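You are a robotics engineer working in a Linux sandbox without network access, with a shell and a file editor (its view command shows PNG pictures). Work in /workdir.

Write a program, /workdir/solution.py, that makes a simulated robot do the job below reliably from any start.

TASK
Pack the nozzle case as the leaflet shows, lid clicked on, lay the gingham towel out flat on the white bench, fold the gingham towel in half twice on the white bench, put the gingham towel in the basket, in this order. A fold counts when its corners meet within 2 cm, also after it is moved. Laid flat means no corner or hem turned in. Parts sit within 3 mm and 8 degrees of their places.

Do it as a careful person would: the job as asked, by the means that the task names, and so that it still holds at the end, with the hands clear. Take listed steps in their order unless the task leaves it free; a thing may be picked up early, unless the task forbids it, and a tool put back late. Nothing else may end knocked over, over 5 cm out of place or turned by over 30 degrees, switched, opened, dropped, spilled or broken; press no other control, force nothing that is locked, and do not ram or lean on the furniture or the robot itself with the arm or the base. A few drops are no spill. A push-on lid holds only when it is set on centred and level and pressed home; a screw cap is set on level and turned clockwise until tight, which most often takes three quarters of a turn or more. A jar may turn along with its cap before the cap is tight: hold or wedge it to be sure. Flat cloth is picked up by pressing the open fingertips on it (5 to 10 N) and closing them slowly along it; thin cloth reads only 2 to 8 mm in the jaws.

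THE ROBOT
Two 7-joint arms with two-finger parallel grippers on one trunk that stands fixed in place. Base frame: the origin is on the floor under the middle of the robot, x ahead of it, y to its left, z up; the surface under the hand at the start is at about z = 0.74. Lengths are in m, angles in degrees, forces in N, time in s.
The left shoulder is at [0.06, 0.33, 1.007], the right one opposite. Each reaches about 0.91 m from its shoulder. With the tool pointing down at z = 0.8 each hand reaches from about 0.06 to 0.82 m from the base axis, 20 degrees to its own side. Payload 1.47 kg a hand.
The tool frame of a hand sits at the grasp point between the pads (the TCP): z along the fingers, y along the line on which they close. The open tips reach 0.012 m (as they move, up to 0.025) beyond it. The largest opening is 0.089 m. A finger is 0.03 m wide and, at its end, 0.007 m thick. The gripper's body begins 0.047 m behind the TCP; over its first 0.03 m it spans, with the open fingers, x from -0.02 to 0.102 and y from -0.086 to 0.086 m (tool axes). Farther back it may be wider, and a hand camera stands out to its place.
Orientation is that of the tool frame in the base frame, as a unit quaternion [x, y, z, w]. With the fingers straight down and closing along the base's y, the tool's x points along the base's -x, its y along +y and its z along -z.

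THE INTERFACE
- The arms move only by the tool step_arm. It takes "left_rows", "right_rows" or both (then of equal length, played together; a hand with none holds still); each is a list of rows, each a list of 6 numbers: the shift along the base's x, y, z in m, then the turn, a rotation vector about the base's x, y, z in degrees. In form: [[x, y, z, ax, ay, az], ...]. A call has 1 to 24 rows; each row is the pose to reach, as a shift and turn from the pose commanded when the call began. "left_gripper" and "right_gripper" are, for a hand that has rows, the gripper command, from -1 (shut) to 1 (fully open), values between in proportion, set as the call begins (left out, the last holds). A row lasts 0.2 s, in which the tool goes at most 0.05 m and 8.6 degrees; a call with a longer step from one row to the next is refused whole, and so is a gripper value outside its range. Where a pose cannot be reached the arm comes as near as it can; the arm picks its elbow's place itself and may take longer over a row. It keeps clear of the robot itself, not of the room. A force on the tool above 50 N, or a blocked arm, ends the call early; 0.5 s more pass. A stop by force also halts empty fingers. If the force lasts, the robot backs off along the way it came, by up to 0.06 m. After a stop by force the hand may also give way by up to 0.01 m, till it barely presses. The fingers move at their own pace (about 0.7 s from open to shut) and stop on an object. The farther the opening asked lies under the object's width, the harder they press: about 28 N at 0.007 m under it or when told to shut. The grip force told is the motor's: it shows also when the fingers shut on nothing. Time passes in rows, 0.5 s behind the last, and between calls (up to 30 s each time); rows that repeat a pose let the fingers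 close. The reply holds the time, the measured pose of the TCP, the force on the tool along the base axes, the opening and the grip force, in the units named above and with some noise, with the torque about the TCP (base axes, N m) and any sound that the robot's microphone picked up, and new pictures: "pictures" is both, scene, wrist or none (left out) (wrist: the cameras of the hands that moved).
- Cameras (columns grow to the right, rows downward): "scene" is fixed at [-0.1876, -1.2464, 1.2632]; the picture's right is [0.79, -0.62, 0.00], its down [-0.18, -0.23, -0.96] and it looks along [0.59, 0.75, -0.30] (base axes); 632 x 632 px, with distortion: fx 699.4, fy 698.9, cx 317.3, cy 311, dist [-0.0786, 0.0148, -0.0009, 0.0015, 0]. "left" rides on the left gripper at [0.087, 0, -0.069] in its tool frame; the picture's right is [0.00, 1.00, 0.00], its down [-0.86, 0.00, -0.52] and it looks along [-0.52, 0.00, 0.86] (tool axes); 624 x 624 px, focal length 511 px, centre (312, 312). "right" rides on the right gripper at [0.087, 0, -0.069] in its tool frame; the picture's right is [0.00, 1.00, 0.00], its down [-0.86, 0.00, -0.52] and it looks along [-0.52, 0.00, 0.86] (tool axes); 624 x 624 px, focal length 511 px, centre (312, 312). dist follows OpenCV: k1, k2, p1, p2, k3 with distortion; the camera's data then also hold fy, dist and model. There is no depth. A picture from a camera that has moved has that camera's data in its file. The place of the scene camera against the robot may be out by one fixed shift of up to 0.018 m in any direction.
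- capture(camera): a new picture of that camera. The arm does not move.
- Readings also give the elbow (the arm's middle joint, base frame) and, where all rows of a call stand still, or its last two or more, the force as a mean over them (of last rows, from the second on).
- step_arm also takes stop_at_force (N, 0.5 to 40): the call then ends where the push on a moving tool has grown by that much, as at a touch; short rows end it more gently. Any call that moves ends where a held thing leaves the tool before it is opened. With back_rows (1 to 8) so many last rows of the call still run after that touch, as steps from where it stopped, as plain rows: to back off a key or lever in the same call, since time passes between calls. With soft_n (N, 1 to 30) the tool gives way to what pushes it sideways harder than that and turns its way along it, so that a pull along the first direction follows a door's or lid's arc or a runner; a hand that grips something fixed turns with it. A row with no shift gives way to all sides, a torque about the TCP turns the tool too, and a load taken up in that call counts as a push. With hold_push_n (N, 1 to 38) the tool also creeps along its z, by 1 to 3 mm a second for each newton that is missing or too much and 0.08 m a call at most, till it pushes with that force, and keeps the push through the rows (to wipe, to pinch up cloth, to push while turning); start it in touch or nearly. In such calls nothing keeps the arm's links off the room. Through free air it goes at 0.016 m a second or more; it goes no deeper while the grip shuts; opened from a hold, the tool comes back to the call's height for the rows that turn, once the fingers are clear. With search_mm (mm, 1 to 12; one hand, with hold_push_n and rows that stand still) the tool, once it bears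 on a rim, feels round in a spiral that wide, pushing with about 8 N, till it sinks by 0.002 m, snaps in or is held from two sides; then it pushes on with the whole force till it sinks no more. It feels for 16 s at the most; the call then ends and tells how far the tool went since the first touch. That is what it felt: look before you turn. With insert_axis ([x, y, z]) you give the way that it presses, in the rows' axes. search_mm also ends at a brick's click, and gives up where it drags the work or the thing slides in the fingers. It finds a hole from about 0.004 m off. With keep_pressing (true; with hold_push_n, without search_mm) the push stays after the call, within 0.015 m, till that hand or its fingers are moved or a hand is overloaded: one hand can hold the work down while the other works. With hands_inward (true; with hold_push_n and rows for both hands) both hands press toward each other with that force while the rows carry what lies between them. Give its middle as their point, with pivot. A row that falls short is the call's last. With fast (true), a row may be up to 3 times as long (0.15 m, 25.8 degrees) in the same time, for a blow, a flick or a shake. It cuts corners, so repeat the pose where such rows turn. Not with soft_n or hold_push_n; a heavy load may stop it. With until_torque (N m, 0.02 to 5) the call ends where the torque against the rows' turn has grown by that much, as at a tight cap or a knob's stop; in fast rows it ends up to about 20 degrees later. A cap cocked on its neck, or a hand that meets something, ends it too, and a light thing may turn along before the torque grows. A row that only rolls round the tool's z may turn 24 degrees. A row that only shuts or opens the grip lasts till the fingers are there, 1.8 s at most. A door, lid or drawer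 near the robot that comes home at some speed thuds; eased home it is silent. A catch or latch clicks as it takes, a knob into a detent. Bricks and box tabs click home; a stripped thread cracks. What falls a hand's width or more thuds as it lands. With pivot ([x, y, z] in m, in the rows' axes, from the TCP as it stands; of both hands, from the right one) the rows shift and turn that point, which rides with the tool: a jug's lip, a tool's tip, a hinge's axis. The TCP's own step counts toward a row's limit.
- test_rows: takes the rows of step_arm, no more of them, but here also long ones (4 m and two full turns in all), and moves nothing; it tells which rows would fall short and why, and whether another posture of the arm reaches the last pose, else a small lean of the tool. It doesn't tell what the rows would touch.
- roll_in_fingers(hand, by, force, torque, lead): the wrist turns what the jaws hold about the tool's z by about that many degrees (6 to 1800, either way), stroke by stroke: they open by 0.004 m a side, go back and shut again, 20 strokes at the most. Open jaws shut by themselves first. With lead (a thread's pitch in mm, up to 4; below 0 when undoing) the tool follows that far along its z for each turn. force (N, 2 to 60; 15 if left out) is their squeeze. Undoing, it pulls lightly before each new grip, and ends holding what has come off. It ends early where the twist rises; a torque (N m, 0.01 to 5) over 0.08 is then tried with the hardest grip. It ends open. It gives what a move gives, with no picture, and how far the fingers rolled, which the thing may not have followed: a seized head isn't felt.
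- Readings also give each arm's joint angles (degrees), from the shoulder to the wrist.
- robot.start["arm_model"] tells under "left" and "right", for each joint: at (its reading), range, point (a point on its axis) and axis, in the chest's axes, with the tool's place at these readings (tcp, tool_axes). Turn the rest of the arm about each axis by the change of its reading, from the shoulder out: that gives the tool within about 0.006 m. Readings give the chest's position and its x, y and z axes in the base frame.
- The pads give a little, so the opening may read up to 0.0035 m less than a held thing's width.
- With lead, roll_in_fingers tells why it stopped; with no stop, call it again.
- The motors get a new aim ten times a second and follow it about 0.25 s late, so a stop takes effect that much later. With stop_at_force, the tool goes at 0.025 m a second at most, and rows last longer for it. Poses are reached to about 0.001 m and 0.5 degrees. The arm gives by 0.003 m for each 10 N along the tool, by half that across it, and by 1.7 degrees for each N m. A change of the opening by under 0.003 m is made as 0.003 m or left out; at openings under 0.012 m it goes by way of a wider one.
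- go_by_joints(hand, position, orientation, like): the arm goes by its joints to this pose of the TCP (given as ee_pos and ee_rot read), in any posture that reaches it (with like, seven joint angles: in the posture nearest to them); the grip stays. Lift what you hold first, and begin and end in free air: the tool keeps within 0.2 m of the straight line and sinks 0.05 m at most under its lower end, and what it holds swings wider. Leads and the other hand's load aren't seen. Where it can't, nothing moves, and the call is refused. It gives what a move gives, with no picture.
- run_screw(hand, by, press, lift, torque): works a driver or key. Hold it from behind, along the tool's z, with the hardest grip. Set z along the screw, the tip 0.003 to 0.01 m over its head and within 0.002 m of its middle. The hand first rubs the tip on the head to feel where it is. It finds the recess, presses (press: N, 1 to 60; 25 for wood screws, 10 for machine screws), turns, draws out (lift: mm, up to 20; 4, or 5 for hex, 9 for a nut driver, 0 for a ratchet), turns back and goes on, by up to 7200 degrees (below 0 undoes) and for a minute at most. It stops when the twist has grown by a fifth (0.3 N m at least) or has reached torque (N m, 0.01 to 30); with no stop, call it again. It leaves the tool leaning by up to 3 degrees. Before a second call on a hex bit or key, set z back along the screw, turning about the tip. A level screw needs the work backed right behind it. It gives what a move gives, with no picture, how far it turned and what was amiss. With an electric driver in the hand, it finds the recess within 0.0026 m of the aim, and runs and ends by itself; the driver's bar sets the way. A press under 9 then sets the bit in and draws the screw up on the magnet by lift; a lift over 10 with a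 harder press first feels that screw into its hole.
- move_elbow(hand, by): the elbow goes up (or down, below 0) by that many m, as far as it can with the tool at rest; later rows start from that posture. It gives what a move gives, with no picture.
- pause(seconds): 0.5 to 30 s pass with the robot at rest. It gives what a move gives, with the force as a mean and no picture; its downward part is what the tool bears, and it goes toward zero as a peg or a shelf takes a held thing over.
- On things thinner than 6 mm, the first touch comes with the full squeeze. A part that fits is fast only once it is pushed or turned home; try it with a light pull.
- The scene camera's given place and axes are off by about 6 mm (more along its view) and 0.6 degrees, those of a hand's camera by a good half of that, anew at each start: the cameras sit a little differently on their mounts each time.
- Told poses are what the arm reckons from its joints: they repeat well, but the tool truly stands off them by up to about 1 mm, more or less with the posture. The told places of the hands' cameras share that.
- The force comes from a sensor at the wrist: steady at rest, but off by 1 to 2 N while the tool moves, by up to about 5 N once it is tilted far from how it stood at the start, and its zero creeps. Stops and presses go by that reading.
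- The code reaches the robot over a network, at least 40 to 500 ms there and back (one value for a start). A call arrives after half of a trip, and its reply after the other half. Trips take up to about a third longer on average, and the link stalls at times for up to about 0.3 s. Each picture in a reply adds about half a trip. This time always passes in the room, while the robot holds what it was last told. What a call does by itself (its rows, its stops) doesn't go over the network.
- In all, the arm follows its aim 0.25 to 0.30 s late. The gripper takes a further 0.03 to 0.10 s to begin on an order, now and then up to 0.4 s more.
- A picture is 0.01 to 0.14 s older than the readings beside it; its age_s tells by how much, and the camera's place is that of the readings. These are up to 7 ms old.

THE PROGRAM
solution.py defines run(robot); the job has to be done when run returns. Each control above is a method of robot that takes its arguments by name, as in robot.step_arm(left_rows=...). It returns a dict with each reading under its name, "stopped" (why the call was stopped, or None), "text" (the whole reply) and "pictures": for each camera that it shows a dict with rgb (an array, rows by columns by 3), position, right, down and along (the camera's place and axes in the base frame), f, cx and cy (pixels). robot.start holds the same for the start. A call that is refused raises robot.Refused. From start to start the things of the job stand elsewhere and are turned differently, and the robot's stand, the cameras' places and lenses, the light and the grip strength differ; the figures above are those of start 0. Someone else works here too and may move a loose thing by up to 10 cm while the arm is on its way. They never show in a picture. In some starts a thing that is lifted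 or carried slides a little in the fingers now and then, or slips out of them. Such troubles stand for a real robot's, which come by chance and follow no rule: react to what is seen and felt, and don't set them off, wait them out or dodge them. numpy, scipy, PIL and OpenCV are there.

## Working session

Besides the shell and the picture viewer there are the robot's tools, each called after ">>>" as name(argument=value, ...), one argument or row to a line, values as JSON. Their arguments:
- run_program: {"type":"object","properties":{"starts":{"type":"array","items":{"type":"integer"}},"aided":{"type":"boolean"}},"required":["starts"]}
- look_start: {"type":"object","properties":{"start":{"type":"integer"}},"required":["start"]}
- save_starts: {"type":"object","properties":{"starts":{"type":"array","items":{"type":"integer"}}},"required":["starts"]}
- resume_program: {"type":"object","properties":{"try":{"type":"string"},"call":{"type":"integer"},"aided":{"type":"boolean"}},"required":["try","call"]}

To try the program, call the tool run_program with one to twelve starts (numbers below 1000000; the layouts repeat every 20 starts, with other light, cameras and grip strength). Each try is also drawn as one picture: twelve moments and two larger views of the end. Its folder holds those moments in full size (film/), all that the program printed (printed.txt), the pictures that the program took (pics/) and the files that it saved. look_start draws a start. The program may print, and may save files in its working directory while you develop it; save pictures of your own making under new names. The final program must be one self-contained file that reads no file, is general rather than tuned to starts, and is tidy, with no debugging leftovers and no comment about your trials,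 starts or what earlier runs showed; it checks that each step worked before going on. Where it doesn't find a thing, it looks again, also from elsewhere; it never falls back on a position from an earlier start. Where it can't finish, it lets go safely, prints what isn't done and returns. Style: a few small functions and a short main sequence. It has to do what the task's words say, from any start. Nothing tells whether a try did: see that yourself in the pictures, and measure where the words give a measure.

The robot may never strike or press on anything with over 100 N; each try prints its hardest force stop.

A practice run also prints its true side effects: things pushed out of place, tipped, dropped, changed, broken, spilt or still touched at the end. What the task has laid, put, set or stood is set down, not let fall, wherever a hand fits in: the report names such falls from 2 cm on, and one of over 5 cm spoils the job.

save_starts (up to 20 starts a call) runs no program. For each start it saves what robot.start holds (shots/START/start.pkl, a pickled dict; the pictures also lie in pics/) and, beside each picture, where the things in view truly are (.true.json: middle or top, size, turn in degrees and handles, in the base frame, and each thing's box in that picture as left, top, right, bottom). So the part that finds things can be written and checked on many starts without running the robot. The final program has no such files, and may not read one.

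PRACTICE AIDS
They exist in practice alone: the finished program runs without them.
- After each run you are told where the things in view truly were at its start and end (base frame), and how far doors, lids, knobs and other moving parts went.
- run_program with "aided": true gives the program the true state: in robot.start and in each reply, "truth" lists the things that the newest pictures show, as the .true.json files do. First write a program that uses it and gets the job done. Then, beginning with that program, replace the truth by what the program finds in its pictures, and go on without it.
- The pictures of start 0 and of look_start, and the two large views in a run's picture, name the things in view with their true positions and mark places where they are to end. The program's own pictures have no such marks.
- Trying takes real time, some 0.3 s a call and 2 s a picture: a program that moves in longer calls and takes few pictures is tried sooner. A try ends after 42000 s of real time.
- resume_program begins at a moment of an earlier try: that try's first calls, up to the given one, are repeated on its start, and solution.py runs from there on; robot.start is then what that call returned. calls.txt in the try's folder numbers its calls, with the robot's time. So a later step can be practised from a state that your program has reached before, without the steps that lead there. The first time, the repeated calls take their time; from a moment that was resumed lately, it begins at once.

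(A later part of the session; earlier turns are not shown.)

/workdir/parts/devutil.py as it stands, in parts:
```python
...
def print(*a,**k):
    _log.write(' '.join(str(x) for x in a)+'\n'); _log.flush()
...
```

```bash
cd /workdir && sed -n '120,133p;336,432p' runs/136_start1933/log.txt | cut -c1-235 | grep -v "^    4[45][0-9].* o88"; ls runs/136_start1933 | head -70 | tr '\n' ' '
```

```text
     TRUE towel [[0.232, 0.194, 0.741], [0.22, -0.274, 0.741], [0.529, -0.29, 0.741], [0.544, 0.177, 0.753]] top 0.753 open 1.0
    165.3 l[0.3951, 0.095, 1.0197]y180 F[-0.2, -0.1, 0.2] o88.8 e[0.02, 0.35, 1.3]   
    166.4 l[0.4408, 0.1372, 0.9501]y180 F[0.0, -0.1, -0.4] o88.8 e[0.08, 0.32, 1.3]   
STATE wiped [466, 305, 470, 316] [3, 11, 6, 3] 1.002
    168.2 l[0.4688, 0.1402, 0.9027]y147 F[-0.1, -0.3, 0.1] o0.0 e[0.11, 0.31, 1.3] r[0.3466, -0.3889, 0.8832]y211 F[-0.2, 0.1, 0.3] o0.0 e[-0.03, -0.3, 1.29] w0.000  
    169.9 l[0.4974, 0.144, 0.8551]y113 F[-0.1, -0.1, 0.3] o0.0 e[0.15, 0.29, 1.29] r[0.2937, -0.303, 0.8456]y243 F[-0.1, -0.2, 0.2] o0.0 e[-0.09, -0.32, 1.27] w0.000  
    171.4 l[0.5196, 0.1469, 0.8161]y87 F[-0.4, -0.2, -0.1] o0.0 e[0.19, 0.28, 1.27] r[0.2522, -0.2361, 0.817]y268 F[-0.1, -0.3, 0.5] o0.0 e[-0.09, -0.37, 1.26] w0.000  
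    174.0 l[0.5189, 0.1471, 0.7694]y87 F[-0.2, -0.4, 0.2] o0.0 e[0.21, 0.27, 1.26] r[0.2508, -0.2357, 0.7694]y268 F[-0.5, -0.3, 0.0] o0.0 e[-0.02, -0.35, 1.29]  {'stop_at_force': 4} 
  > touch_down ( {l:[ 0.5195  0.1469  0.745  86.7052  0.      0.    ] r:[  0.2515  -0.2359   0.745  268.1564   0.       0.    ]}) = True
    175.2 l[0.5193, 0.1468, 0.7658]y87 F[-0.6, 0.0, 3.9] o0.0 e[0.21, 0.27, 1.25] r[0.2521, -0.2355, 0.766]y268 F[-0.2, 0.0, 2.2] o0.0 e[-0.01, -0.34, 1.3]  {'hold_push_n': 5} 
    176.6 l[0.5292, 0.1558, 0.7658]y87 F[-1.5, -1.7, 5.3] o0.0 e[0.22, 0.27, 1.25] r[0.2489, -0.2453, 0.766]y268 F[0.7, 1.8, 5.5] o0.0 e[-0.02, -0.35, 1.29]  {'hold_push_n': 5} 
    177.2 l[0.5292, 0.1558, 0.766]y87 F[-0.4, -0.5, 1.3] o0.0 e[0.21, 0.27, 1.25] r[0.2488, -0.2453, 0.7662]y268 F[0.4, 0.4, 1.3] o0.0 e[-0.02, -0.35, 1.29]   STOP stopped in row 1 (right hand): the arm was blocked (arm near the robot'
MISS square stopped in row 1 (right hand): the arm was blocked (arm near the robot's body); the commanded pose is now the measured one
STEP put_down 177.2
STEP fold_again 447.0
    457.4 r[0.3058, 0.1251, 0.849]y360 F[0.1, -0.2, 1.0] o40.1 e[0.15, -0.22, 1.27] w0.040  
  > corner_shift ( [0.2968 0.1386] 135.4982 0.7480) = [-0.0126  0.0004]
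    459.4 r[0.2926, 0.1262, 0.8168]y360 F[-0.3, -0.5, 0.6] o40.1 e[0.15, -0.21, 1.26]   
    462.1 r[0.2925, 0.1265, 0.7698]y360 F[-0.3, -0.5, 0.8] o40.1 e[0.17, -0.19, 1.25]  {'stop_at_force': 4} 
  > touch_down ( {r:[  0.2924   0.1261   0.745  360.4982   0.       0.    ]}) = True
    463.3 r[0.2927, 0.1279, 0.7659]y360 F[-1.3, -2.6, 11.4] o40.8 e[0.17, -0.19, 1.24]  {'hold_push_n': 10} 
    464.3 r[0.2932, 0.1281, 0.7667]y360 F[-0.5, -2.4, 11.5] o28.3 e[0.17, -0.19, 1.25] w0.028 {'hold_push_n': 10} 
    466.1 r[0.2932, 0.1293, 0.7668]y360 F[0.4, -0.8, 8.9] o16.1 e[0.17, -0.19, 1.24] w0.016 {'hold_push_n': 10} 
    471.9 r[0.2935, 0.1289, 0.7665]y360 F[-1.1, -1.7, 9.8] o6.5 e[0.17, -0.19, 1.24] w0.000 {'hold_push_n': 10} 
SCENE 027_scene_pinched2
     TRUE towel [[0.516, 0.15, 0.748], [0.518, 0.152, 0.747], [0.514, -0.163, 0.745], [0.514, -0.168, 0.748]] top 0.759 open 0.5
    473.6 r[0.357, 0.0679, 0.8764]y381 F[-0.3, -0.4, 0.6] o1.7 e[0.11, -0.28, 1.3]   
    475.4 l[0.4777, 0.193, 0.8501]y197 F[-0.3, -0.3, 0.5] o49.7 e[0.11, 0.32, 1.3] w0.050  
    476.2 l[0.4686, 0.1866, 0.8304]y200 F[-0.4, -0.5, 0.1] o49.7 e[0.12, 0.31, 1.3] w0.050  
  > corner_shift ( [0.516  0.1495] 45.4982 0.7450) = [0.0001 0.0019]
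    478.9 l[0.4737, 0.1727, 0.819]y200 F[0.0, -0.4, 0.2] o49.7 e[0.13, 0.29, 1.29]   
    481.5 l[0.4819, 0.1529, 0.7797]y201 F[-0.2, -0.3, 0.5] o49.7 e[0.16, 0.25, 1.28]  {'stop_at_force': 4} 
  > touch_down ( {l:[  0.4862   0.1402   0.758  200.4982  -0.      30.    ]}) = True
    483.0 l[0.4815, 0.1516, 0.775]y201 F[-0.2, -0.3, 0.1] o30.0 e[0.16, 0.24, 1.27] w0.030  
    484.1 l[0.4829, 0.1518, 0.7699]y200 F[-0.1, -0.1, 0.3] o14.9 e[0.16, 0.24, 1.27] w0.015  
    485.1 l[0.4815, 0.1511, 0.7696]y201 F[-0.2, -0.3, 0.5] o1.7 e[0.17, 0.24, 1.27] w0.000  
    486.3 l[0.4818, 0.1514, 0.77]y201 F[0.3, -0.1, 3.0] o40.1 e[0.16, 0.24, 1.27] w0.040  
    487.5 l[0.4666, 0.189, 0.8295]y200 F[-0.1, -0.5, 0.5] o70.1 e[0.12, 0.31, 1.3] w0.070  
  > corner_shift ( [0.5162 0.1514] 60.4982 0.7450) = [-0.015   0.0111]
    489.3 l[0.4656, 0.1686, 0.8246]y200 F[-0.1, -0.4, 0.6] o70.1 e[0.12, 0.3, 1.3]   
    491.9 l[0.4727, 0.1463, 0.785]y200 F[0.0, -0.2, 0.6] o70.1 e[0.15, 0.26, 1.28]  {'stop_at_force': 4} 
  > touch_down ( {l:[  0.4773   0.135    0.763  200.4982  -0.      30.    ]}) = True
    493.0 l[0.4708, 0.1513, 0.7792]y200 F[0.0, -0.1, 0.4] o49.9 e[0.15, 0.25, 1.28] w0.050  
    494.0 l[0.4704, 0.1555, 0.774]y201 F[-0.2, -0.2, 0.8] o30.0 e[0.16, 0.25, 1.28] w0.030  
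    495.0 l[0.4676, 0.1591, 0.7704]y200 F[-0.1, -0.5, 0.6] o15.1 e[0.16, 0.25, 1.28] w0.015  
    496.0 l[0.4668, 0.1631, 0.7694]y200 F[0.0, -0.6, 0.4] o1.2 e[0.16, 0.25, 1.28] w0.000  
    497.2 l[0.4671, 0.1634, 0.7701]y200 F[0.4, -0.4, 2.6] o40.1 e[0.16, 0.25, 1.28] w0.040  
    498.2 l[0.4519, 0.2, 0.8292]y200 F[-0.2, -0.3, 0.3] o70.1 e[0.1, 0.33, 1.3] w0.070  
  > corner_shift ( [0.5012 0.1626] 60.4982 0.7450) = None
    501.0 l[0.4528, 0.2332, 0.9301]y183 F[0.4, -0.4, 0.1] o49.9 e[0.06, 0.36, 1.3] w0.050  
    501.8 l[0.4528, 0.2397, 0.9502]y180 F[-0.1, 0.0, 0.5] o49.9 e[0.06, 0.36, 1.3] w0.050  
    503.6 r[0.293, 0.1261, 0.7795]y361 F[-0.1, -0.6, 1.3] o1.7 e[0.17, -0.2, 1.25]   
    504.6 r[0.2926, 0.1261, 0.7794]y361 F[-0.2, -0.4, 0.8] o27.6 e[0.17, -0.2, 1.25] w0.028  
    505.9 r[0.2916, 0.1262, 0.8546]y361 F[-0.2, -0.7, 0.1] o27.6 e[0.15, -0.23, 1.27]   
MISS fold_again missed a layer of the towel
SETBACK fold_again Setback('missed a layer of the towel')
TELL seen (-13,0|) (0,2|0,-0) (-15,11|-1,1) (None|24,-53)
TELL pull 
STEP put_down 505.9
    506.9 l[0.4528, 0.2396, 0.9499]y180 F[0.0, 0.0, 0.2] o40.1 e[0.06, 0.36, 1.3] r[0.2916, 0.1264, 0.8554]y360 F[-0.3, -0.5, 0.1] o39.6 e[0.15, -0.23, 1.27] w0.040  
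    507.7 l[0.4528, 0.2397, 0.9498]y180 F[-0.2, -0.2, 0.2] o40.1 e[0.06, 0.36, 1.3] r[0.2923, 0.1264, 0.8691]y360 F[-0.2, -0.4, 0.6] o39.6 e[0.14, -0.23, 1.28]   
    509.3 l[0.4204, 0.1911, 0.9971]y180 F[0.1, 0.1, 0.5] o88.3 e[0.03, 0.39, 1.3] r[0.3125, 0.0105, 0.879]y325 F[-0.4, -0.5, 0.6] o88.8 e[0.08, -0.29, 1.3] w0.089  
    512.1 l[0.388, 0.1426, 1.0451]y180 F[-0.3, 0.0, 0.1] o88.3 e[0.0, 0.41, 1.29] r[0.3339, -0.1043, 0.8887]y291 F[0.1, -0.3, 0.5] o88.8 e[0.02, -0.34, 1.3] w0.089  
    513.7 l[0.3548, 0.0946, 1.0918]y180 F[0.1, -0.1, 0.2] o88.3 e[-0.01, 0.41, 1.29] r[0.3543, -0.219, 0.8991]y256 F[-0.3, -0.5, 0.6] o88.8 e[-0.02, -0.35, 1.29] w0.089  
    515.3 l[0.3227, 0.045, 1.1391]y180 F[0.0, -0.3, 0.2] o88.3 e[-0.0, 0.4, 1.29] r[0.375, -0.335, 0.9083]y222 F[0.1, -0.7, 0.5] o88.8 e[-0.02, -0.33, 1.29] w0.089  
    516.9 l[0.2907, -0.0021, 1.1866]y180 F[-0.3, -0.2, 0.2] o88.3 e[0.0, 0.38, 1.3] r[0.3962, -0.4491, 0.9178]y187 F[0.0, -0.3, 0.5] o88.8 e[0.02, -0.33, 1.3] w0.089  
    517.7 l[0.2842, -0.0136, 1.1964]y180 F[-0.1, -0.2, 0.3] o88.8 e[0.01, 0.37, 1.3] r[0.3994, -0.4729, 0.9204]y180 F[0.0, -0.3, 0.5] o88.8 e[0.02, -0.33, 1.3] w0.089  
LOOK 031_left_overview t= 518.6 real=1134 mountq 0.86
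     TRUE towel [[0.472, 0.215, 0.747], [0.471, 0.219, 0.747], [0.537, -0.089, 0.745], [0.539, -0.094, 0.747]] top 0.771 open 0.5
    520.4 l[0.3956, 0.0948, 1.0204]y180 F[0.0, -0.2, 0.2] o88.8 e[0.03, 0.37, 1.3]   
    521.4 l[0.4405, 0.1374, 0.9499]y180 F[-0.1, -0.1, 0.5] o88.8 e[0.08, 0.33, 1.3]   
STATE fold2miss [301, 236, 323, 217] [14, 6, 4, 4] 0.501
TELL once 320/320 y 152 156 -152 -157 x -33 -34 32 34 z 7 7 5 7 t31 o 88.8 88.8
STEP fold_again 521.4
    523.1 l[0.4463, 0.1669, 0.9498]y180 F[-0.3, -0.1, 0.2] o88.3 e[0.08, 0.34, 1.3] r[0.3753, -0.3793, 0.9194]y215 F[-0.2, -0.3, 0.7] o88.8 e[-0.03, -0.33, 1.29]   
    524.8 l[0.4537, 0.1958, 0.95]y180 F[-0.1, -0.3, 0.5] o88.3 e[0.07, 0.34, 1.3] r[0.3521, -0.2867, 0.9203]y249 F[0.0, -0.3, 0.3] o88.8 e[-0.05, -0.35, 1.28]   
    526.4 l[0.4585, 0.2253, 0.9502]y180 F[0.0, -0.2, 0.3] o88.3 e[0.07, 0.35, 1.3] r[0.328, -0.1939, 0.9209]y284 F[-0.7, -0.4, 0.5] o88.8 e[-0.04, -0.37, 1.29]   
    528.0 l[0.4661, 0.2541, 0.9498]y180 F[-0.1, -0.3, 0.2] o88.3 e[0.07, 0.35, 1.3] r[0.3039, -0.0999, 0.9198]y319 F[-0.2, -0.2, 0.6] o88.8 e[0.0, -0.37, 1.3]   
    529.8 l[0.472, 0.2841, 0.9498]y180 F[0.0, -0.2, 0.3] o88.3 e[0.07, 0.35, 1.3] r[0.2794, -0.0082, 0.92]y353 F[-0.5, -0.5, 0.4] o88.8 e[0.05, -0.33, 1.3]   
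    531.0 l[0.4757, 0.3006, 0.9498]y180 F[-0.2, -0.1, 0.4] o88.3 e[0.07, 0.35, 1.3] r[0.2664, 0.0481, 0.9196]y374 F[0.0, -0.4, 0.8] o88.8 e[0.07, -0.3, 1.3]   
    533.0 r[0.2767, 0.1575, 0.8505]y374 F[-0.1, -0.4, 0.8] o39.6 e[0.14, -0.2, 1.26] w0.040  
  > corner_shift ( [0.2657 0.1682] 149.1646 0.7480) = [-0.0054 -0.001 ]
    535.7 r[0.2711, 0.1567, 0.8173]y374 F[0.0, -0.1, 0.6] o39.6 e[0.14, -0.19, 1.26]   
    538.3 r[0.2711, 0.1561, 0.7688]y374 F[-0.4, -0.3, 0.4] o39.6 e[0.16, -0.17, 1.24]  {'stop_at_force': 4} 
  > touch_down ( {r:[  0.2713   0.1566   0.745  374.1646   0.       0.    ]}) = True
    539.6 r[0.2721, 0.1587, 0.766]y374 F[-1.7, -2.2, 10.4] o40.3 e[0.16, -0.17, 1.24]  {'hold_push_n': 10} 
    540.8 r[0.2734, 0.1583, 0.7671]y374 F[1.4, -1.2, 8.6] o26.9 e[0.16, -0.17, 1.24] w0.028 {'hold_push_n': 10} 
    542.0 r[0.2729, 0.1586, 0.7672]y374 F[-0.3, -2.8, 10.8] o14.4 e[0.16, -0.17, 1.24] w0.016 {'hold_push_n': 10} 
    547.8 r[0.2729, 0.1585, 0.7668]y374 F[0.2, -0.9, 9.3] o4.1 e[0.16, -0.17, 1.24] w0.000 {'hold_push_n': 10} 
SCENE 034_scene_pinched2
     TRUE towel [[0.471, 0.222, 0.747], [0.467, 0.226, 0.747], [0.529, -0.083, 0.745], [0.53, -0.089, 0.747]] top 0.772 open 0.49
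    549.6 r[0.3358, 0.117, 0.8674]y394 F[-0.4, -0.5, 0.1] o3.6 e[0.13, -0.26, 1.29]   
    551.2 l[0.4271, 0.2663, 0.8646]y204 F[-0.4, 0.1, 0.2] o49.7 e[0.04, 0.38, 1.3] w0.050  
    552.4 l[0.4067, 0.2527, 0.8304]y214 F[-0.5, -0.2, 0.2] o49.7 e[0.05, 0.41, 1.29] w0.050  
  > corner_shift ( [0.4631 0.2273] 59.1646 0.7450) = [ 0.007  -0.0086]
    555.3 l[0.4243, 0.2306, 0.8199]y214 F[0.1, 0.0, 0.3] o49.7 e[0.08, 0.36, 1.3]   
    557.9 l[0.4356, 0.2129, 0.7855]y214 F[-0.3, -0.3, 0.8] o49.7 e[0.12, 0.3, 1.3]  {'stop_at_force': 4} STOP stopped in row 10 (left hand): the force on the tool passed its limit at 50 N (the readings are from after the
  ! touch_down ( {l:[  0.4437   0.2008   0.758  214.1646  -0.      30.    ]}) RAISED Setback('stopped in row 10 (left hand): the force on the tool passed its limit at 50 N (the readings are from after the stop); the commanded pose is n
    559.6 l[0.435, 0.242, 0.9033]y190 F[-0.3, 0.1, 0.3] o49.7 e[0.05, 0.37, 1.3] w0.050  
    560.6 l[0.4357, 0.2531, 0.9498]y180 F[-0.2, 0.0, 0.3] o49.7 e[0.04, 0.37, 1.3] w0.050  
    562.2 r[0.2714, 0.157, 0.7798]y374 F[-0.4, -0.3, 0.1] o3.6 e[0.16, -0.18, 1.24]   
    563.2 r[0.2711, 0.1563, 0.7793]y374 F[-0.3, -0.5, 0.5] o27.6 e[0.16, -0.18, 1.24] w0.028  
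    564.4 r[0.2714, 0.1564, 0.8547]y374 F[0.0, -0.5, 0.5] o27.6 e[0.14, -0.21, 1.27]   
MISS fold_again missed a layer of the towel
SETBACK fold_again Setback('missed a layer of the towel')
001_left_overview.pkl 001_left_overview.png 002_left_overview.pkl 002_left_overview.png 003_left_overview.pkl 003_left_overview.png 004_left_overview.pkl 004_left_overview.png 005_left_overview.pkl 005_left_overview.png 006_left_overview.pkl 006_left_overview.png 007_left_overview.pkl 007_left_overview.png 008_left_overview.pkl 008_left_overview.png 009_left_overview.pkl 009_left_overview.png 010_left_overview.pkl 010_left_overview.png 011_left_overview.pkl 011_left_overview.png 012_left_overview.pkl 012_left_overview.png 013_left_overview.pkl 013_left_overview.png 014_left_overview.pkl 014_left_overview.png 015_scene_sq.pkl 015_scene_sq.png 016_left_overview.pkl 016_left_overview.png 017_scene_pinched1.pkl 017_scene_pinched1.png 018_scene_hang1.pkl 018_scene_hang1.png 019_scene_laid1.pkl 019_scene_laid1.png 020_left_overview.pkl 020_left_overview.png 021_scene_once.pkl 021_scene_once.png 022_scene_x.pkl 022_scene_x.png 023_scene_pinched2.pkl 023_scene_pinched2.png 024_left_overview.pkl 024_left_overview.png 025_scene_once.pkl 025_scene_once.png 026_scene_x.pkl 026_scene_x.png 027_scene_pinched2.pkl 027_scene_pinched2.png 028_scene_x.pkl 028_scene_x.png 029_scene_x.pkl 029_scene_x.png 030_scene_x.pkl 030_scene_x.png 031_left_overview.pkl 031_left_overview.png 032_scene_once.pkl 032_scene_once.png 033_scene_x.pkl 033_scene_x.png 034_scene_pinched2.pkl 034_scene_pinched2.png 035_scene_x.pkl 035_scene_x.png 
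```

```bash
cd /workdir && python3 - <<'E'
import cv2,numpy as np,glob
r='runs/136_start1933/'
R=sorted(glob.glob(r+'pics/*right.png')); print(R[-8:])
def g(f,box=None):
    im=cv2.imread(f)
    if box: im=im[box[1]:box[3],box[0]:box[2]]
    return cv2.resize(im,(400,400),interpolation=cv2.INTER_AREA)
import re
calls=open(r+'calls.txt').read().split('\n')
def near(t): return [c for c in calls if c and abs(float(c.split()[1])-t)<.3]
print(near(409.6),near(457.4),near(476.2))
ims=[g(r+'020_left_overview.png',(150,100,500,450))]
for t,h in ((409.6,'right'),(457.4,'right'),(476.2,'left')):
    n=int(near(t)[0].split()[0]); F=[f for f in glob.glob(r+f'pics/*{h}.png') if 0<=int(f.split('/')[-1][:3])-n<=2]; print(F); ims.append(g(F[0]))
cv2.imwrite('v/a.png',np.hstack(ims))
E
grep -h "corner_shift" runs/136_start19{20,22,23,28,30,31,35,37}/log.txt | grep "0.7480) =" | awk '{ if ($6>120 || $7>120) print }' | cut -c1-100
```

```text
['runs/136_start1933/pics/160_right.png', 'runs/136_start1933/pics/259_right.png', 'runs/136_start1933/pics/290_right.png', 'runs/136_start1933/pics/330_right.png', 'runs/136_start1933/pics/388_right.png', 'runs/136_start1933/pics/429_right.png', 'runs/136_start1933/pics/475_right.png', 'runs/136_start1933/pics/485_right.png']
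['250 409.6 s step_arm'] ['289 457.4 s step_arm'] ['301 476.2 s step_arm']
[]
  > corner_shift ( [0.327  0.1934] 134.0371 0.7480) = [-0.0006 -0.0036]
  > corner_shift ( [0.3096 0.1852] 132.8160 0.7480) = [ 0.0013 -0.0076]
  > corner_shift ( [0.3579 0.1409] 134.5145 0.7480) = [-0.0039 -0.0017]
  > corner_shift ( [0.3455 0.1617] 135.2377 0.7480) = [-0.0006 -0.0024]
  > corner_shift ( [0.3322 0.1405] 135.0000 0.7480) = [-0.0026 -0.0004]
  > corner_shift ( [0.3261 0.1603] 132.8253 0.7480) = [ 0.0007 -0.002 ]
  > corner_shift ( [0.3372 0.1943] 135.0000 0.7480) = [-0.0046 -0.0017]
  > corner_shift ( [0.3206 0.179 ] 135.2387 0.7480) = [-0.0014 -0.0044]
  > corner_shift ( [0.3527 0.1889] 135.7409 0.7480) = [-0.0026  0.0006]
  > corner_shift ( [0.3365 0.1701] 131.8471 0.7480) = [-0.0008 -0.0006]
  > corner_shift ( [0.3381 0.1947] 134.2717 0.7480) = [-0.005  -0.0012]
  > corner_shift ( [0.3124 0.1833] 132.8253 0.7480) = [-0.0038 -0.0036]
  > corner_shift ( [0.3391 0.1947] 135.0000 0.7480) = [ 0.0014 -0.0034]
  > corner_shift ( [0.3563 0.1938] 134.0412 0.7480) = [-0.0029 -0.0016]
  > corner_shift ( [0.3553 0.1834] 134.7593 0.7480) = [ 0.0006 -0.0026]Traceback (most recent call last):
  File "<stdin>", line 14, in <module>
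IndexError: list index out of range
```

View /workdir/v/a.png

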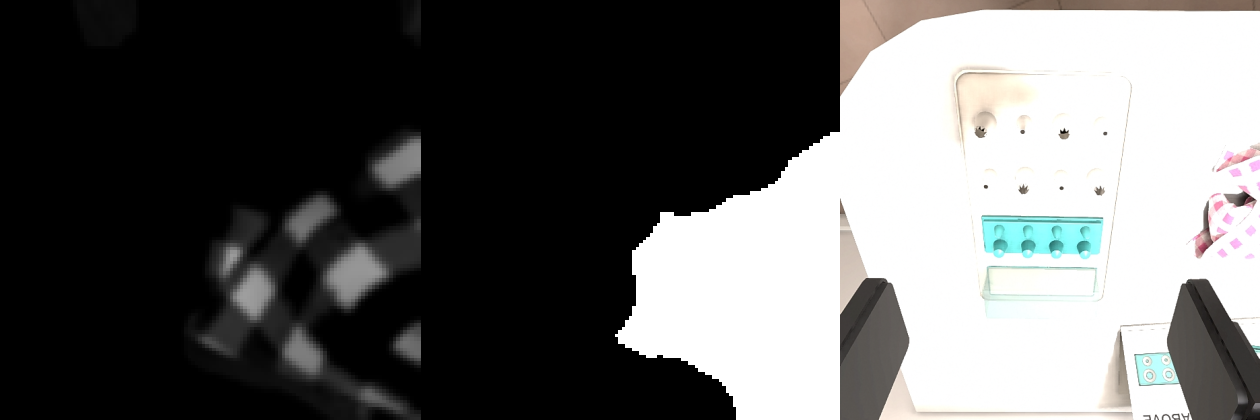

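```bash
cd /workdir && ls runs/136_start1933/pics | grep png | tail -22 | tr '\n' ' '; python3 - <<'E'
import cv2,numpy as np,glob
r='/workdir/runs/136_start1933/'
def g(f,box=None):
    im=cv2.imread(r+f)
    if box: im=im[box[1]:box[3],box[0]:box[2]]
    return cv2.resize(im,(400,400),interpolation=cv2.INTER_AREA)
cv2.imwrite('/workdir/v/a.png',np.hstack([g('020_left_overview.png',(150,100,500,450)),g('pics/290_right.png'),g('pics/330_right.png')]))
E
```

```text
380_scene.png 388_right.png 389_scene.png 396_scene.png 400_left.png 401_scene.png 418_left.png 421_scene.png 429_right.png 430_scene.png 437_scene.png 441_left.png 442_scene.png 449_left.png 450_scene.png 463_left.png 470_left.png 475_left.png 475_right.png 480_left.png 485_left.png 485_right.png 
```

View /workdir/v/a.png

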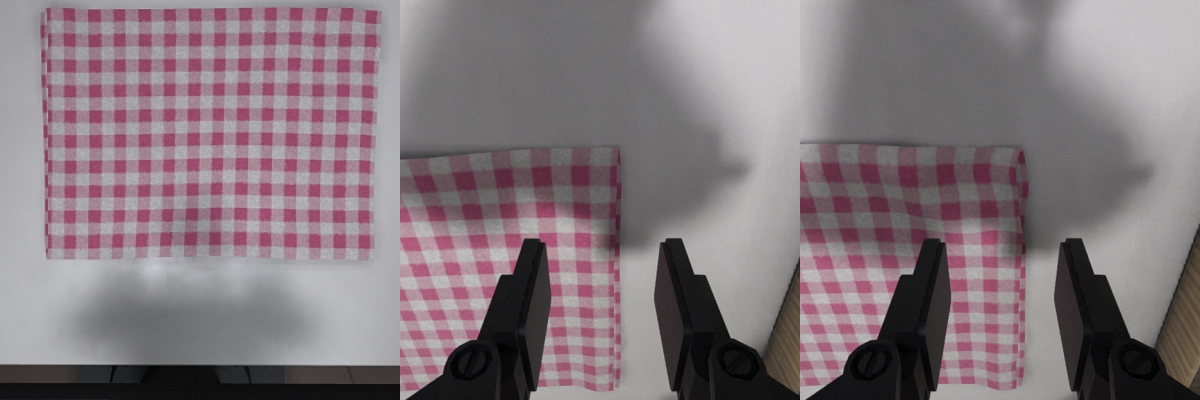

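```bash
cd /workdir && grep "STEP\|MISS\|SETBACK\|STATE\|TRUE towel\|LOOK\|TELL" runs/136_start1921/log.txt | cut -c1-170 | sed -n 8,75p
```

```text
STATE spreadf1 [469, 309, 443, 314] [4, 6, 6, 3] 0.955
LOOK 004_left_overview t= 82.3 real=187 mountq 0.89
     TRUE towel [[0.368, 0.285, 0.741], [0.381, -0.186, 0.742], [0.691, -0.167, 0.749], [0.677, 0.268, 0.755]] top 0.767 open 0.94
STATE wiped [469, 307, 444, 314] [4, 7, 6, 2] 0.955
MISS spread a corner slipped out
STEP put_down 110.2
LOOK 005_left_overview t= 127.2 real=308 mountq 0.89
     TRUE towel [[0.379, 0.237, 0.748], [0.539, -0.13, 0.75], [0.566, -0.068, 0.741], [0.469, 0.022, 0.751]] top 0.785 open 0.33
STATE spreadn1miss [393, 160, 391, 91] [7, 22, 12, 49] 0.328
LOOK 006_left_overview t= 165.8 real=402 mountq 0.89
     TRUE towel [[0.692, 0.27, 0.753], [0.677, -0.188, 0.741], [0.481, -0.206, 0.741], [0.38, 0.242, 0.741]] top 0.773 open 0.89
STATE spreadf1 [476, 222, 458, 317] [3, 16, 12, 1] 0.898
LOOK 007_left_overview t= 187.1 real=431 mountq 0.89
     TRUE towel [[0.692, 0.27, 0.753], [0.677, -0.189, 0.741], [0.485, -0.19, 0.741], [0.38, 0.241, 0.741]] top 0.772 open 0.88
STATE tease1 [463, 217, 458, 319] [3, 22, 13, 1] 0.892
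LOOK 008_left_overview t= 206.9 real=459 mountq 0.89
     TRUE towel [[0.676, 0.268, 0.751], [0.694, -0.197, 0.741], [0.454, -0.225, 0.741], [0.365, 0.233, 0.741]] top 0.766 open 0.94
STATE wiped [476, 254, 466, 317] [4, 15, 17, 1] 0.957
LOOK 009_left_overview t= 245.1 real=567 mountq 0.89
     TRUE towel [[0.636, 0.272, 0.75], [0.62, -0.196, 0.742], [0.319, -0.192, 0.743], [0.341, 0.273, 0.741]] top 0.756 open 0.98
STATE spreadn1 [476, 299, 469, 299] [8, 7, 12, 2] 0.992
LOOK 010_left_overview t= 272.9 real=621 mountq 0.89
     TRUE towel [[0.64, 0.268, 0.749], [0.631, -0.206, 0.743], [0.318, -0.202, 0.744], [0.325, 0.27, 0.741]] top 0.749 open 1.0
STATE wiped [472, 310, 476, 315] [4, 5, 7, 1] 1.010
LOOK 011_left_overview t= 293.6 real=653 mountq 0.89
     TRUE towel [[0.643, 0.272, 0.753], [0.632, -0.198, 0.743], [0.321, -0.199, 0.743], [0.333, 0.263, 0.741]] top 0.753 open 0.96
STATE squared [463, 306, 473, 315] [4, 6, 9, 3] 0.974
TELL square 7>27(-21)
LOOK 013_left_overview t= 315.4 real=693 mountq 0.89
     TRUE towel [[0.651, 0.274, 0.747], [0.633, -0.196, 0.743], [0.322, -0.192, 0.744], [0.341, 0.273, 0.741]] top 0.748 open 0.97
STATE flat [464, 306, 472, 312] [3, 6, 8, 3] 0.979
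STEP fold_once 317.6
     TRUE towel [[0.655, 0.259, 0.746], [0.643, -0.173, 0.743], [0.33, -0.18, 0.744], [0.339, 0.256, 0.741]] top 0.761 open 0.91
     TRUE towel [[0.661, -0.116, 0.77], [0.628, -0.092, 0.77], [0.634, 0.19, 0.767], [0.641, 0.183, 0.77]] top 0.996 open 0.1
     TRUE towel [[0.587, -0.13, 0.747], [0.569, -0.07, 0.746], [0.582, 0.186, 0.742], [0.591, 0.182, 0.741]] top 0.766 open 0.49
LOOK 017_left_overview t= 364.7 real=863 mountq 0.89
     TRUE towel [[0.587, -0.13, 0.748], [0.569, -0.07, 0.745], [0.582, 0.186, 0.742], [0.591, 0.182, 0.741]] top 0.763 open 0.49
STATE fold1 [306, 235, 311, 236] [4, 4, 1, 7] 0.498
TELL once 316/316 y -172 -112 144 140 x 5 -13 0 9 z 8 5 2 1 t23 o 88.4 88.8
STEP fold_again 367.7
     TRUE towel [[0.58, -0.123, 0.745], [0.562, -0.064, 0.743], [0.585, 0.19, 0.742], [0.592, 0.187, 0.741]] top 0.759 open 0.49
TELL shut -3,2,18 -5,8,6 o 2.7 10.8
TELL unpatted 63/63 y -18 42 -10 -14 x 4 -12 4 4 z 3 4 9 5 t33 o 17.6 18.4
TELL seen (3,0|) (4,-5|1,-5) (21,-6|) (16,1|8,-29)
TELL pull s-0.15 0.05@47/46
TELL laid 65/65 y -19 44 -10 -15 x 4 -12 4 4 z 2 2 8 5 t33 o 0.0 18.4
LOOK 028_left_overview t= 434.6 real=1054 mountq 0.89
     TRUE towel [[0.586, 0.013, 0.742], [0.57, 0.076, 0.742], [0.585, 0.022, 0.748], [0.585, 0.017, 0.745]] top 0.773 open 0.26
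STATE fold2 [154, 235, 155, 230] [9, 5, 1, 7] 0.255
STEP stow 436.9
LOOK 029_left_look_around t= 440.6 real=1058 mountq 0.89
LOOK 030_left_overview t= 447.4 real=1064 mountq 0.89
STATE fold2 [154, 236, 156, 230] [9, 4, 1, 7] 0.256
     TRUE towel [[0.569, 0.02, 0.743], [0.555, 0.083, 0.743], [0.567, 0.03, 0.749], [0.568, 0.024, 0.746]] top 0.762 open 0.25
TELL crease 63/63 y -18 44 -10 -16 x -2 2 0 -2 z 1 5 8 4 t116 o 3.2 5.2
     TRUE towel [[0.567, 0.056, 0.741], [0.561, 0.119, 0.743], [0.567, 0.064, 0.748], [0.567, 0.058, 0.744]] top 0.815 open 0.21
     TRUE towel [[0.592, 0.13, 0.741], [0.577, 0.191, 0.744], [0.592, 0.136, 0.748], [0.592, 0.132, 0.744]] top 0.821 open 0.18
     TRUE towel [[0.594, 0.387, 0.751], [0.571, 0.397, 0.746], [0.59, 0.398, 0.756], [0.592, 0.392, 0.754]] top 0.807 open 0.2
     TRUE towel [[0.594, 0.387, 0.75], [0.572, 0.397, 0.746], [0.591, 0.398, 0.756], [0.593, 0.392, 0.754]] top 0.78 open 0.24
LOOK 039_left_look_around t= 505.0 real=1263 mountq 0.89
STATE basket [146, 214, 156, 215]
TELL basket 24/24 y -6 4 4 -2 x 6 -16 4 6 z 10 6 16 14 t40 o 88.8 28.1
```

```bash
cd /workdir && grep "STEP\|MISS\|SETBACK\|STATE\|LOOK\|TELL" runs/136_start1936/log.txt | cut -c1-120 | sed 's/ real=.*//' | tr '\n' '|' | sed 's/_left_overview//g; s/LOOK/\n/g'
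```

```text
 001 t= 17.0|
 002 t= 20.6|STEP flatten 20.6|
 003 t= 23.3|STATE start [281, 160, 316, 33] [14, 11, 8, 15] 0.213|
 004 t= 68.4|STATE spreadf1 [452, 265, 405, 315] [2, 10, 13, 2] 0.872|
 005 t= 88.8|STATE spreadf1 [453, 274, 407, 315] [4, 9, 12, 2] 0.885|
 006 t= 116.6|STATE spreadf1 [470, 303, 457, 315] [3, 9, 6, 3] 0.981|
 007 t= 138.5|STATE wiped [472, 311, 455, 315] [3, 7, 5, 1] 0.989|
 008 t= 180.2|STATE spreadn1 [473, 297, 476, 312] [5, 11, 6, 2] 1.008|
 009 t= 211.5|STATE wiped [399, 169, 418, 73] [21, 6, 21, 46] 0.421|
 010 t= 220.7|STATE wiped [392, 167, 423, 73] [24, 5, 23, 44] 0.422|
 011 t= 263.6|STATE spreadf1 [386, 262, 407, 261] [33, 4, 13, 6] 0.761|
 012 t= 286.7|STATE tease0 [388, 264, 417, 254] [30, 4, 11, 8] 0.768|
 013 t= 309.6|STATE tease0 [382, 260, 415, 274] [27, 4, 12, 1] 0.769|STEP put_down 314.1|
 014 t= 320.7|STATE tease0 [381, 260, 414, 273] [28, 5, 12, 2] 0.767|
 015 t= 366.3|STATE spreadn1 [390, 306, 435, 310] [15, 4, 6, 8] 0.884|
 016 t= 388.2|STATE tease0 [400, 306, 435, 314] [10, 4, 7, 18] 0.895|
 017 t= 411.9|STATE tease0 [413, 308, 457, 301] [9, 4, 6, 10] 0.917|
 018 t= 432.8|STATE tease0 [420, 304, 459, 302] [9, 4, 7, 8] 0.912|
 019 t= 460.4|STATE tease0 [416, 304, 467, 307] [9, 1, 7, 7] 0.917|
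 020 t= 494.8|STATE wiped [418, 310, 443, 313] [11, 2, 6, 9] 0.922|
 021 t= 538.2|STATE spreadf1 [468, 311, 413, 308] [4, 8, 7, 30] 0.986|
 022 t= 562.1|STATE wiped [468, 305, 410, 311] [5, 13, 3, 28] 0.986|
 023 t= 607.1|STATE spreadn1 [474, 298, 464, 306] [6, 4, 6, 9] 1.002|
 024 t= 638.0|STATE wiped [480, 298, 475, 315] [3, 13, 5, 4] 1.017|
 025 t= 645.5|STATE wiped [480, 298, 474, 316] [3, 13, 5, 4] 1.017|
 026 t= 667.2|STATE tease1 [475, 314, 475, 315] [4, 5, 5, 4] 1.021|
```

```bash
cd /workdir && awk '/LOOK 008/{p=1} p; /LOOK 009/{getline; print; exit}' runs/136_start1936/log.txt | cut -c1-250
```

```text
LOOK 008_left_overview t= 180.2 real=368 mountq 0.91
     TRUE towel [[0.376, 0.174, 0.741], [0.385, -0.292, 0.742], [0.693, -0.293, 0.75], [0.684, 0.174, 0.756]] top 0.757 open 0.98
    182.1 l[0.5122, 0.0705, 1.0198]y180 F[0.0, -0.4, 0.5] o88.8 e[0.12, 0.3, 1.3]   
    183.3 l[0.5469, 0.1126, 0.9506]y180 F[0.0, 0.0, 0.4] o88.8 e[0.17, 0.29, 1.28]   
STATE spreadn1 [473, 297, 476, 312] [5, 11, 6, 2] 1.008
    185.1 l[0.5093, 0.1172, 0.9026]y149 F[-0.2, -0.1, 0.9] o0.0 e[0.15, 0.29, 1.29] r[0.4635, -0.4077, 0.8832]y213 F[0.2, 0.1, 0.0] o0.0 e[0.09, -0.33, 1.3] w0.000  
    186.9 l[0.4703, 0.1225, 0.8547]y117 F[-0.3, -0.2, 0.5] o0.0 e[0.14, 0.3, 1.29] r[0.46, -0.3184, 0.8449]y246 F[0.2, 0.0, 0.2] o0.0 e[0.1, -0.33, 1.3] w0.000  
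    188.3 l[0.4402, 0.1255, 0.8169]y92 F[0.2, 0.3, 0.2] o0.0 e[0.14, 0.3, 1.29] r[0.4564, -0.247, 0.8165]y272 F[0.0, 0.3, -0.3] o0.0 e[0.13, -0.32, 1.3] w0.000  
    191.0 l[0.4402, 0.1261, 0.7693]y93 F[-0.6, -0.1, 0.8] o0.0 e[0.17, 0.29, 1.28] r[0.4555, -0.2473, 0.7695]y272 F[0.2, 0.3, 0.0] o0.0 e[0.16, -0.33, 1.29]  {'stop_at_force': 4} 
  > touch_down ( {l:[ 0.4401  0.126   0.745  92.4212  0.      0.    ] r:[  0.4559  -0.2471   0.745  272.4212   0.       0.    ]}) = True
    192.7 l[0.3783, 0.1651, 0.768]y92 F[-0.5, 0.1, 1.0] o0.0 e[0.12, 0.3, 1.3] r[0.397, -0.2651, 0.7692]y272 F[0.4, 0.9, 0.1] o0.0 e[0.12, -0.32, 1.3]   
    194.1 l[0.3798, 0.1644, 0.7662]y93 F[-2.1, 0.6, 8.6] o0.0 e[0.13, 0.3, 1.3] r[0.398, -0.2647, 0.7651]y272 F[-1.3, 0.3, 9.1] o0.0 e[0.12, -0.32, 1.3]  {'hold_push_n': 8} 
    195.2 l[0.3782, 0.1646, 0.8374]y92 F[-0.4, 0.0, 0.8] o0.0 e[0.06, 0.32, 1.3] r[0.3966, -0.2649, 0.8369]y272 F[0.1, 0.2, 0.0] o0.0 e[0.05, -0.31, 1.3]   
    197.8 l[0.6307, 0.1292, 0.8167]y90 F[-0.4, -0.1, 0.7] o0.0 e[0.27, 0.28, 1.21] r[0.6344, -0.2477, 0.8169]y271 F[-0.2, 0.4, -0.2] o0.0 e[0.26, -0.33, 1.23] w0.000  
    201.3 l[0.631, 0.1284, 0.7704]y90 F[-0.3, 0.2, 0.8] o0.0 e[0.28, 0.28, 1.2] r[0.6341, -0.2462, 0.7688]y271 F[0.3, 0.1, 0.0] o0.0 e[0.28, -0.33, 1.21]  {'stop_at_force': 4} 
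  > touch_down ( {l:[ 0.6306  0.1288  0.745  90.6018  0.      0.    ] r:[  0.6345  -0.2472   0.745  270.6018   0.       0.    ]}) = True
    202.9 l[0.6896, 0.1667, 0.7682]y90 F[-0.8, -5.5, 1.1] o0.0 e[0.31, 0.29, 1.16] r[0.6955, -0.2604, 0.7684]y270 F[0.2, 4.8, -0.3] o0.0 e[0.31, -0.34, 1.17]   
    204.4 l[0.6916, 0.1661, 0.767]y91 F[-1.0, -4.6, 7.1] o0.0 e[0.31, 0.29, 1.16] r[0.6971, -0.2604, 0.7651]y271 F[-1.7, 4.8, 8.3] o0.0 e[0.31, -0.33, 1.17]  {'hold_push_n': 8} 
    205.4 l[0.6893, 0.167, 0.835]y90 F[-0.4, -5.5, 0.4] o0.0 e[0.29, 0.29, 1.19] r[0.6947, -0.2609, 0.8328]y271 F[0.1, 5.3, 0.1] o0.0 e[0.29, -0.34, 1.19]   
    209.7 l[0.4201, -0.0338, 1.1954]y180 F[0.1, 0.4, 0.2] o88.8 e[0.05, 0.3, 1.3] r[0.4678, -0.501, 0.9203]y180 F[0.0, 0.2, -0.2] o88.8 e[0.1, -0.35, 1.3] w0.089  
LOOK 009_left_overview t= 211.5 real=427 mountq 0.91
     TRUE towel [[0.49, 0.071, 0.741], [0.404, -0.282, 0.741], [0.527, -0.384, 0.77], [0.609, -0.158, 0.741]] top 0.799 open 0.42
```

```bash
cd /workdir && python3 - <<'E'
import glob,re
for f in sorted(glob.glob('runs/1[2-3]*_start*/log.txt')):
    L=open(f).read().split('\n')
    for i,l in enumerate(L):
        if 'scene_pinched2' in l:
            p=[x for x in L[i-3:i] if ' r[' in x]; n=[x for x in L[i:i+4] if ' r[' in x]
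            if not p or not n: continue
            o=lambda x: re.findall(r' o([\d.]+)',x)[-1]
            sc=[re.findall(r' o([\d.]+)',x)[0] for x in L[i:i+30] if ' l[' in x and 'w0.000' in x][:3]
            t=float(p[-1].split()[0])-float(p[-2].split()[0]) if len(p)>1 else 0
            print(f.split('/')[1].replace('_start',':'),o(p[-1]),o(n[0]),f'{t:.0f}s',','.join(sc),end=' | ')
E
```

```text
134:1904 6.8 6.5 6s 2.7,0.0 | 134:1905 6.8 6.8 6s 10.0,0.0 | 134:1906 6.4 6.4 6s 2.8,0.0 | 134:1907 7.2 6.7 6s 2.9,0.0 | 134:1908 5.9 4.7 1s 2.8,0.0 | 134:1909 7.3 6.9 6s 3.6,0.0 | 134:1910 7.1 6.8 6s 2.8,0.0 | 134:1911 6.8 6.5 6s 2.9,0.0 | 134:1912 7.3 6.8 6s 3.3,0.0 | 134:1913 7.5 7.2 6s 3.5,0.0 | 134:1914 7.3 6.8 6s 2.9,0.0 | 134:1918 6.8 6.4 6s 2.7,0.0 | 136:1920 6.8 6.4 6s 2.8,0.0 | 136:1921 10.8 10.8 1s 2.7,0.0 | 136:1922 6.7 6.5 6s 2.9,0.0 | 136:1923 7.6 6.8 6s 2.9,0.0 | 136:1928 6.4 6.0 6s 2.4,2.7 | 136:1930 7.2 6.8 6s 2.9,0.0 | 136:1931 6.7 6.4 6s 2.5,0.0 | 136:1933 1.9 1.9 2s  | 136:1933 6.5 1.7 6s 1.7,1.2 | 136:1933 4.1 3.6 6s  | 136:1933 4.8 2.9 6s 36.5 | 136:1935 7.6 4.4 6s 2.8,0.0 | 136:1937 7.2 6.8 6s 2.9,0.0 | 
```

```bash
cd /workdir && cat m_g.py gvar.py q3.py t_call2.py; python3 t_call2.py 136_start1933
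```

```text
import json
exec(open('/workdir/flipdev.py').read())
exec(open('/workdir/gvar.py').read())
def run(robot):
    Q=json.load(open('/workdir/queue.json')); v=Q.pop(0); json.dump(Q,open('/workdir/queue.json','w')); print(v)
    arms=Arms(robot); arms.yaw={'left':180,'right':180}
    if os.path.exists(f'/workdir/shots/{START}/start.pkl'):
        class R: start=pickle.load(open(f'/workdir/shots/{START}/start.pkl','rb'))
        arms.mount={h:(m[0],1) for h,m in Arms(R).mount.items()}
    bench=Bench(*v.get('bench',(.3,.05,.255)))
    arms.elbow_limit=bench.middle+bench.half+BASKET[0]-.06
    try: experiment(arms,bench,v)
    except (Setback,KeyError) as e: print('SETBACK',e)
def tips(arms,hand):
    p=arms.at(hand); return np.r_[p[:3]+rotation(p).apply([0,0,FINGER]),p[3:]]
def ops(arms): return ' '.join('%.1f'%(arms.opening(h)*1000) for h in BOTH)
def experiment(arms,bench,v):
    arms.yaw={h:float(wrap(arms.at(h)[3],180 if h=='left' else 270)) for h in BOTH}
    print('open',ops(arms),arms.at('left'),arms.at('right'))
    if 'exec' in v: return exec(open('/workdir/'+v['exec']).read(),globals(),dict(arms=arms,bench=bench,v=v))
    if "basket" in v:
        snap(arms,'c'); tell(arms,'handed'); t=tips(arms,'left'); to_basket(arms,{'left':np.r_[t[:4],0,0]},np.array(v['basket'])); snap(arms,'c'); tell(arms,'basket'); return
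    _tc=take_corners
    def tc(arms,*a):
        r=_tc(arms,*a[:2],v.get('sweep',a[2])); print('scoop',ops(arms)); snap(arms,'scoop'); return r
    globals()['take_corners']=tc
    _to=turn_over
    globals()['turn_over']=lambda a,n,f,sp:_to(a,n,f,sp+v.get('spare',0))
    fold_again(arms,bench,*survey(arms,bench))
    if v.get('stow',0): stow(arms,bench); tell(arms,'basket')
import json,sys
Q=json.load(open('/workdir/queue.json'))
json.dump(Q+[eval('dict('+a+')') for a in sys.argv[1:]],open('/workdir/queue.json','w'))
import sys,glob,re
# t_call2.py RUN_start [n]: call number at each STATE line
d=glob.glob(f'runs/{sys.argv[1]}*')[0]; C=[l.split() for l in open(d+'/calls.txt')]; t=0; out=[]
for l in open(d+'/log.txt'):
    w=l.split()
    if w and re.fullmatch(r'\d+\.\d',w[0]): t=float(w[0])
    if l.startswith(('STATE','TELL')): out.append(w[1]+'@'+min(C,key=lambda c:abs(float(c[1])-t))[0])
    if 'free_bench' in l: b=l.split('=')[1].strip(' ()\n').split()
print(*out[:int(sys.argv[2]) if len(sys.argv)>2 else 99],'bench=(%s)'%','.join(x[:-1] for x in b))
start@17 spreadf1@42 wiped@54 spreadn1@81 wiped@99 squaredmiss@115 squaredmiss@127 spreadn-1@152 wiped@170 wiped@183 squared@195 square@195 flat@213 fold1@242 once@242 seen@267 pull@267 fold2miss@281 once@281 seen@327 pull@327 fold2miss@339 once@339 seen@369 pull@369 fold2miss@380 once@380 shut@408 seen@411 pull@411 fold2miss@425 fold2miss@431 spreadf1miss@441 bench=(0.213,-0.012,0.261)
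```

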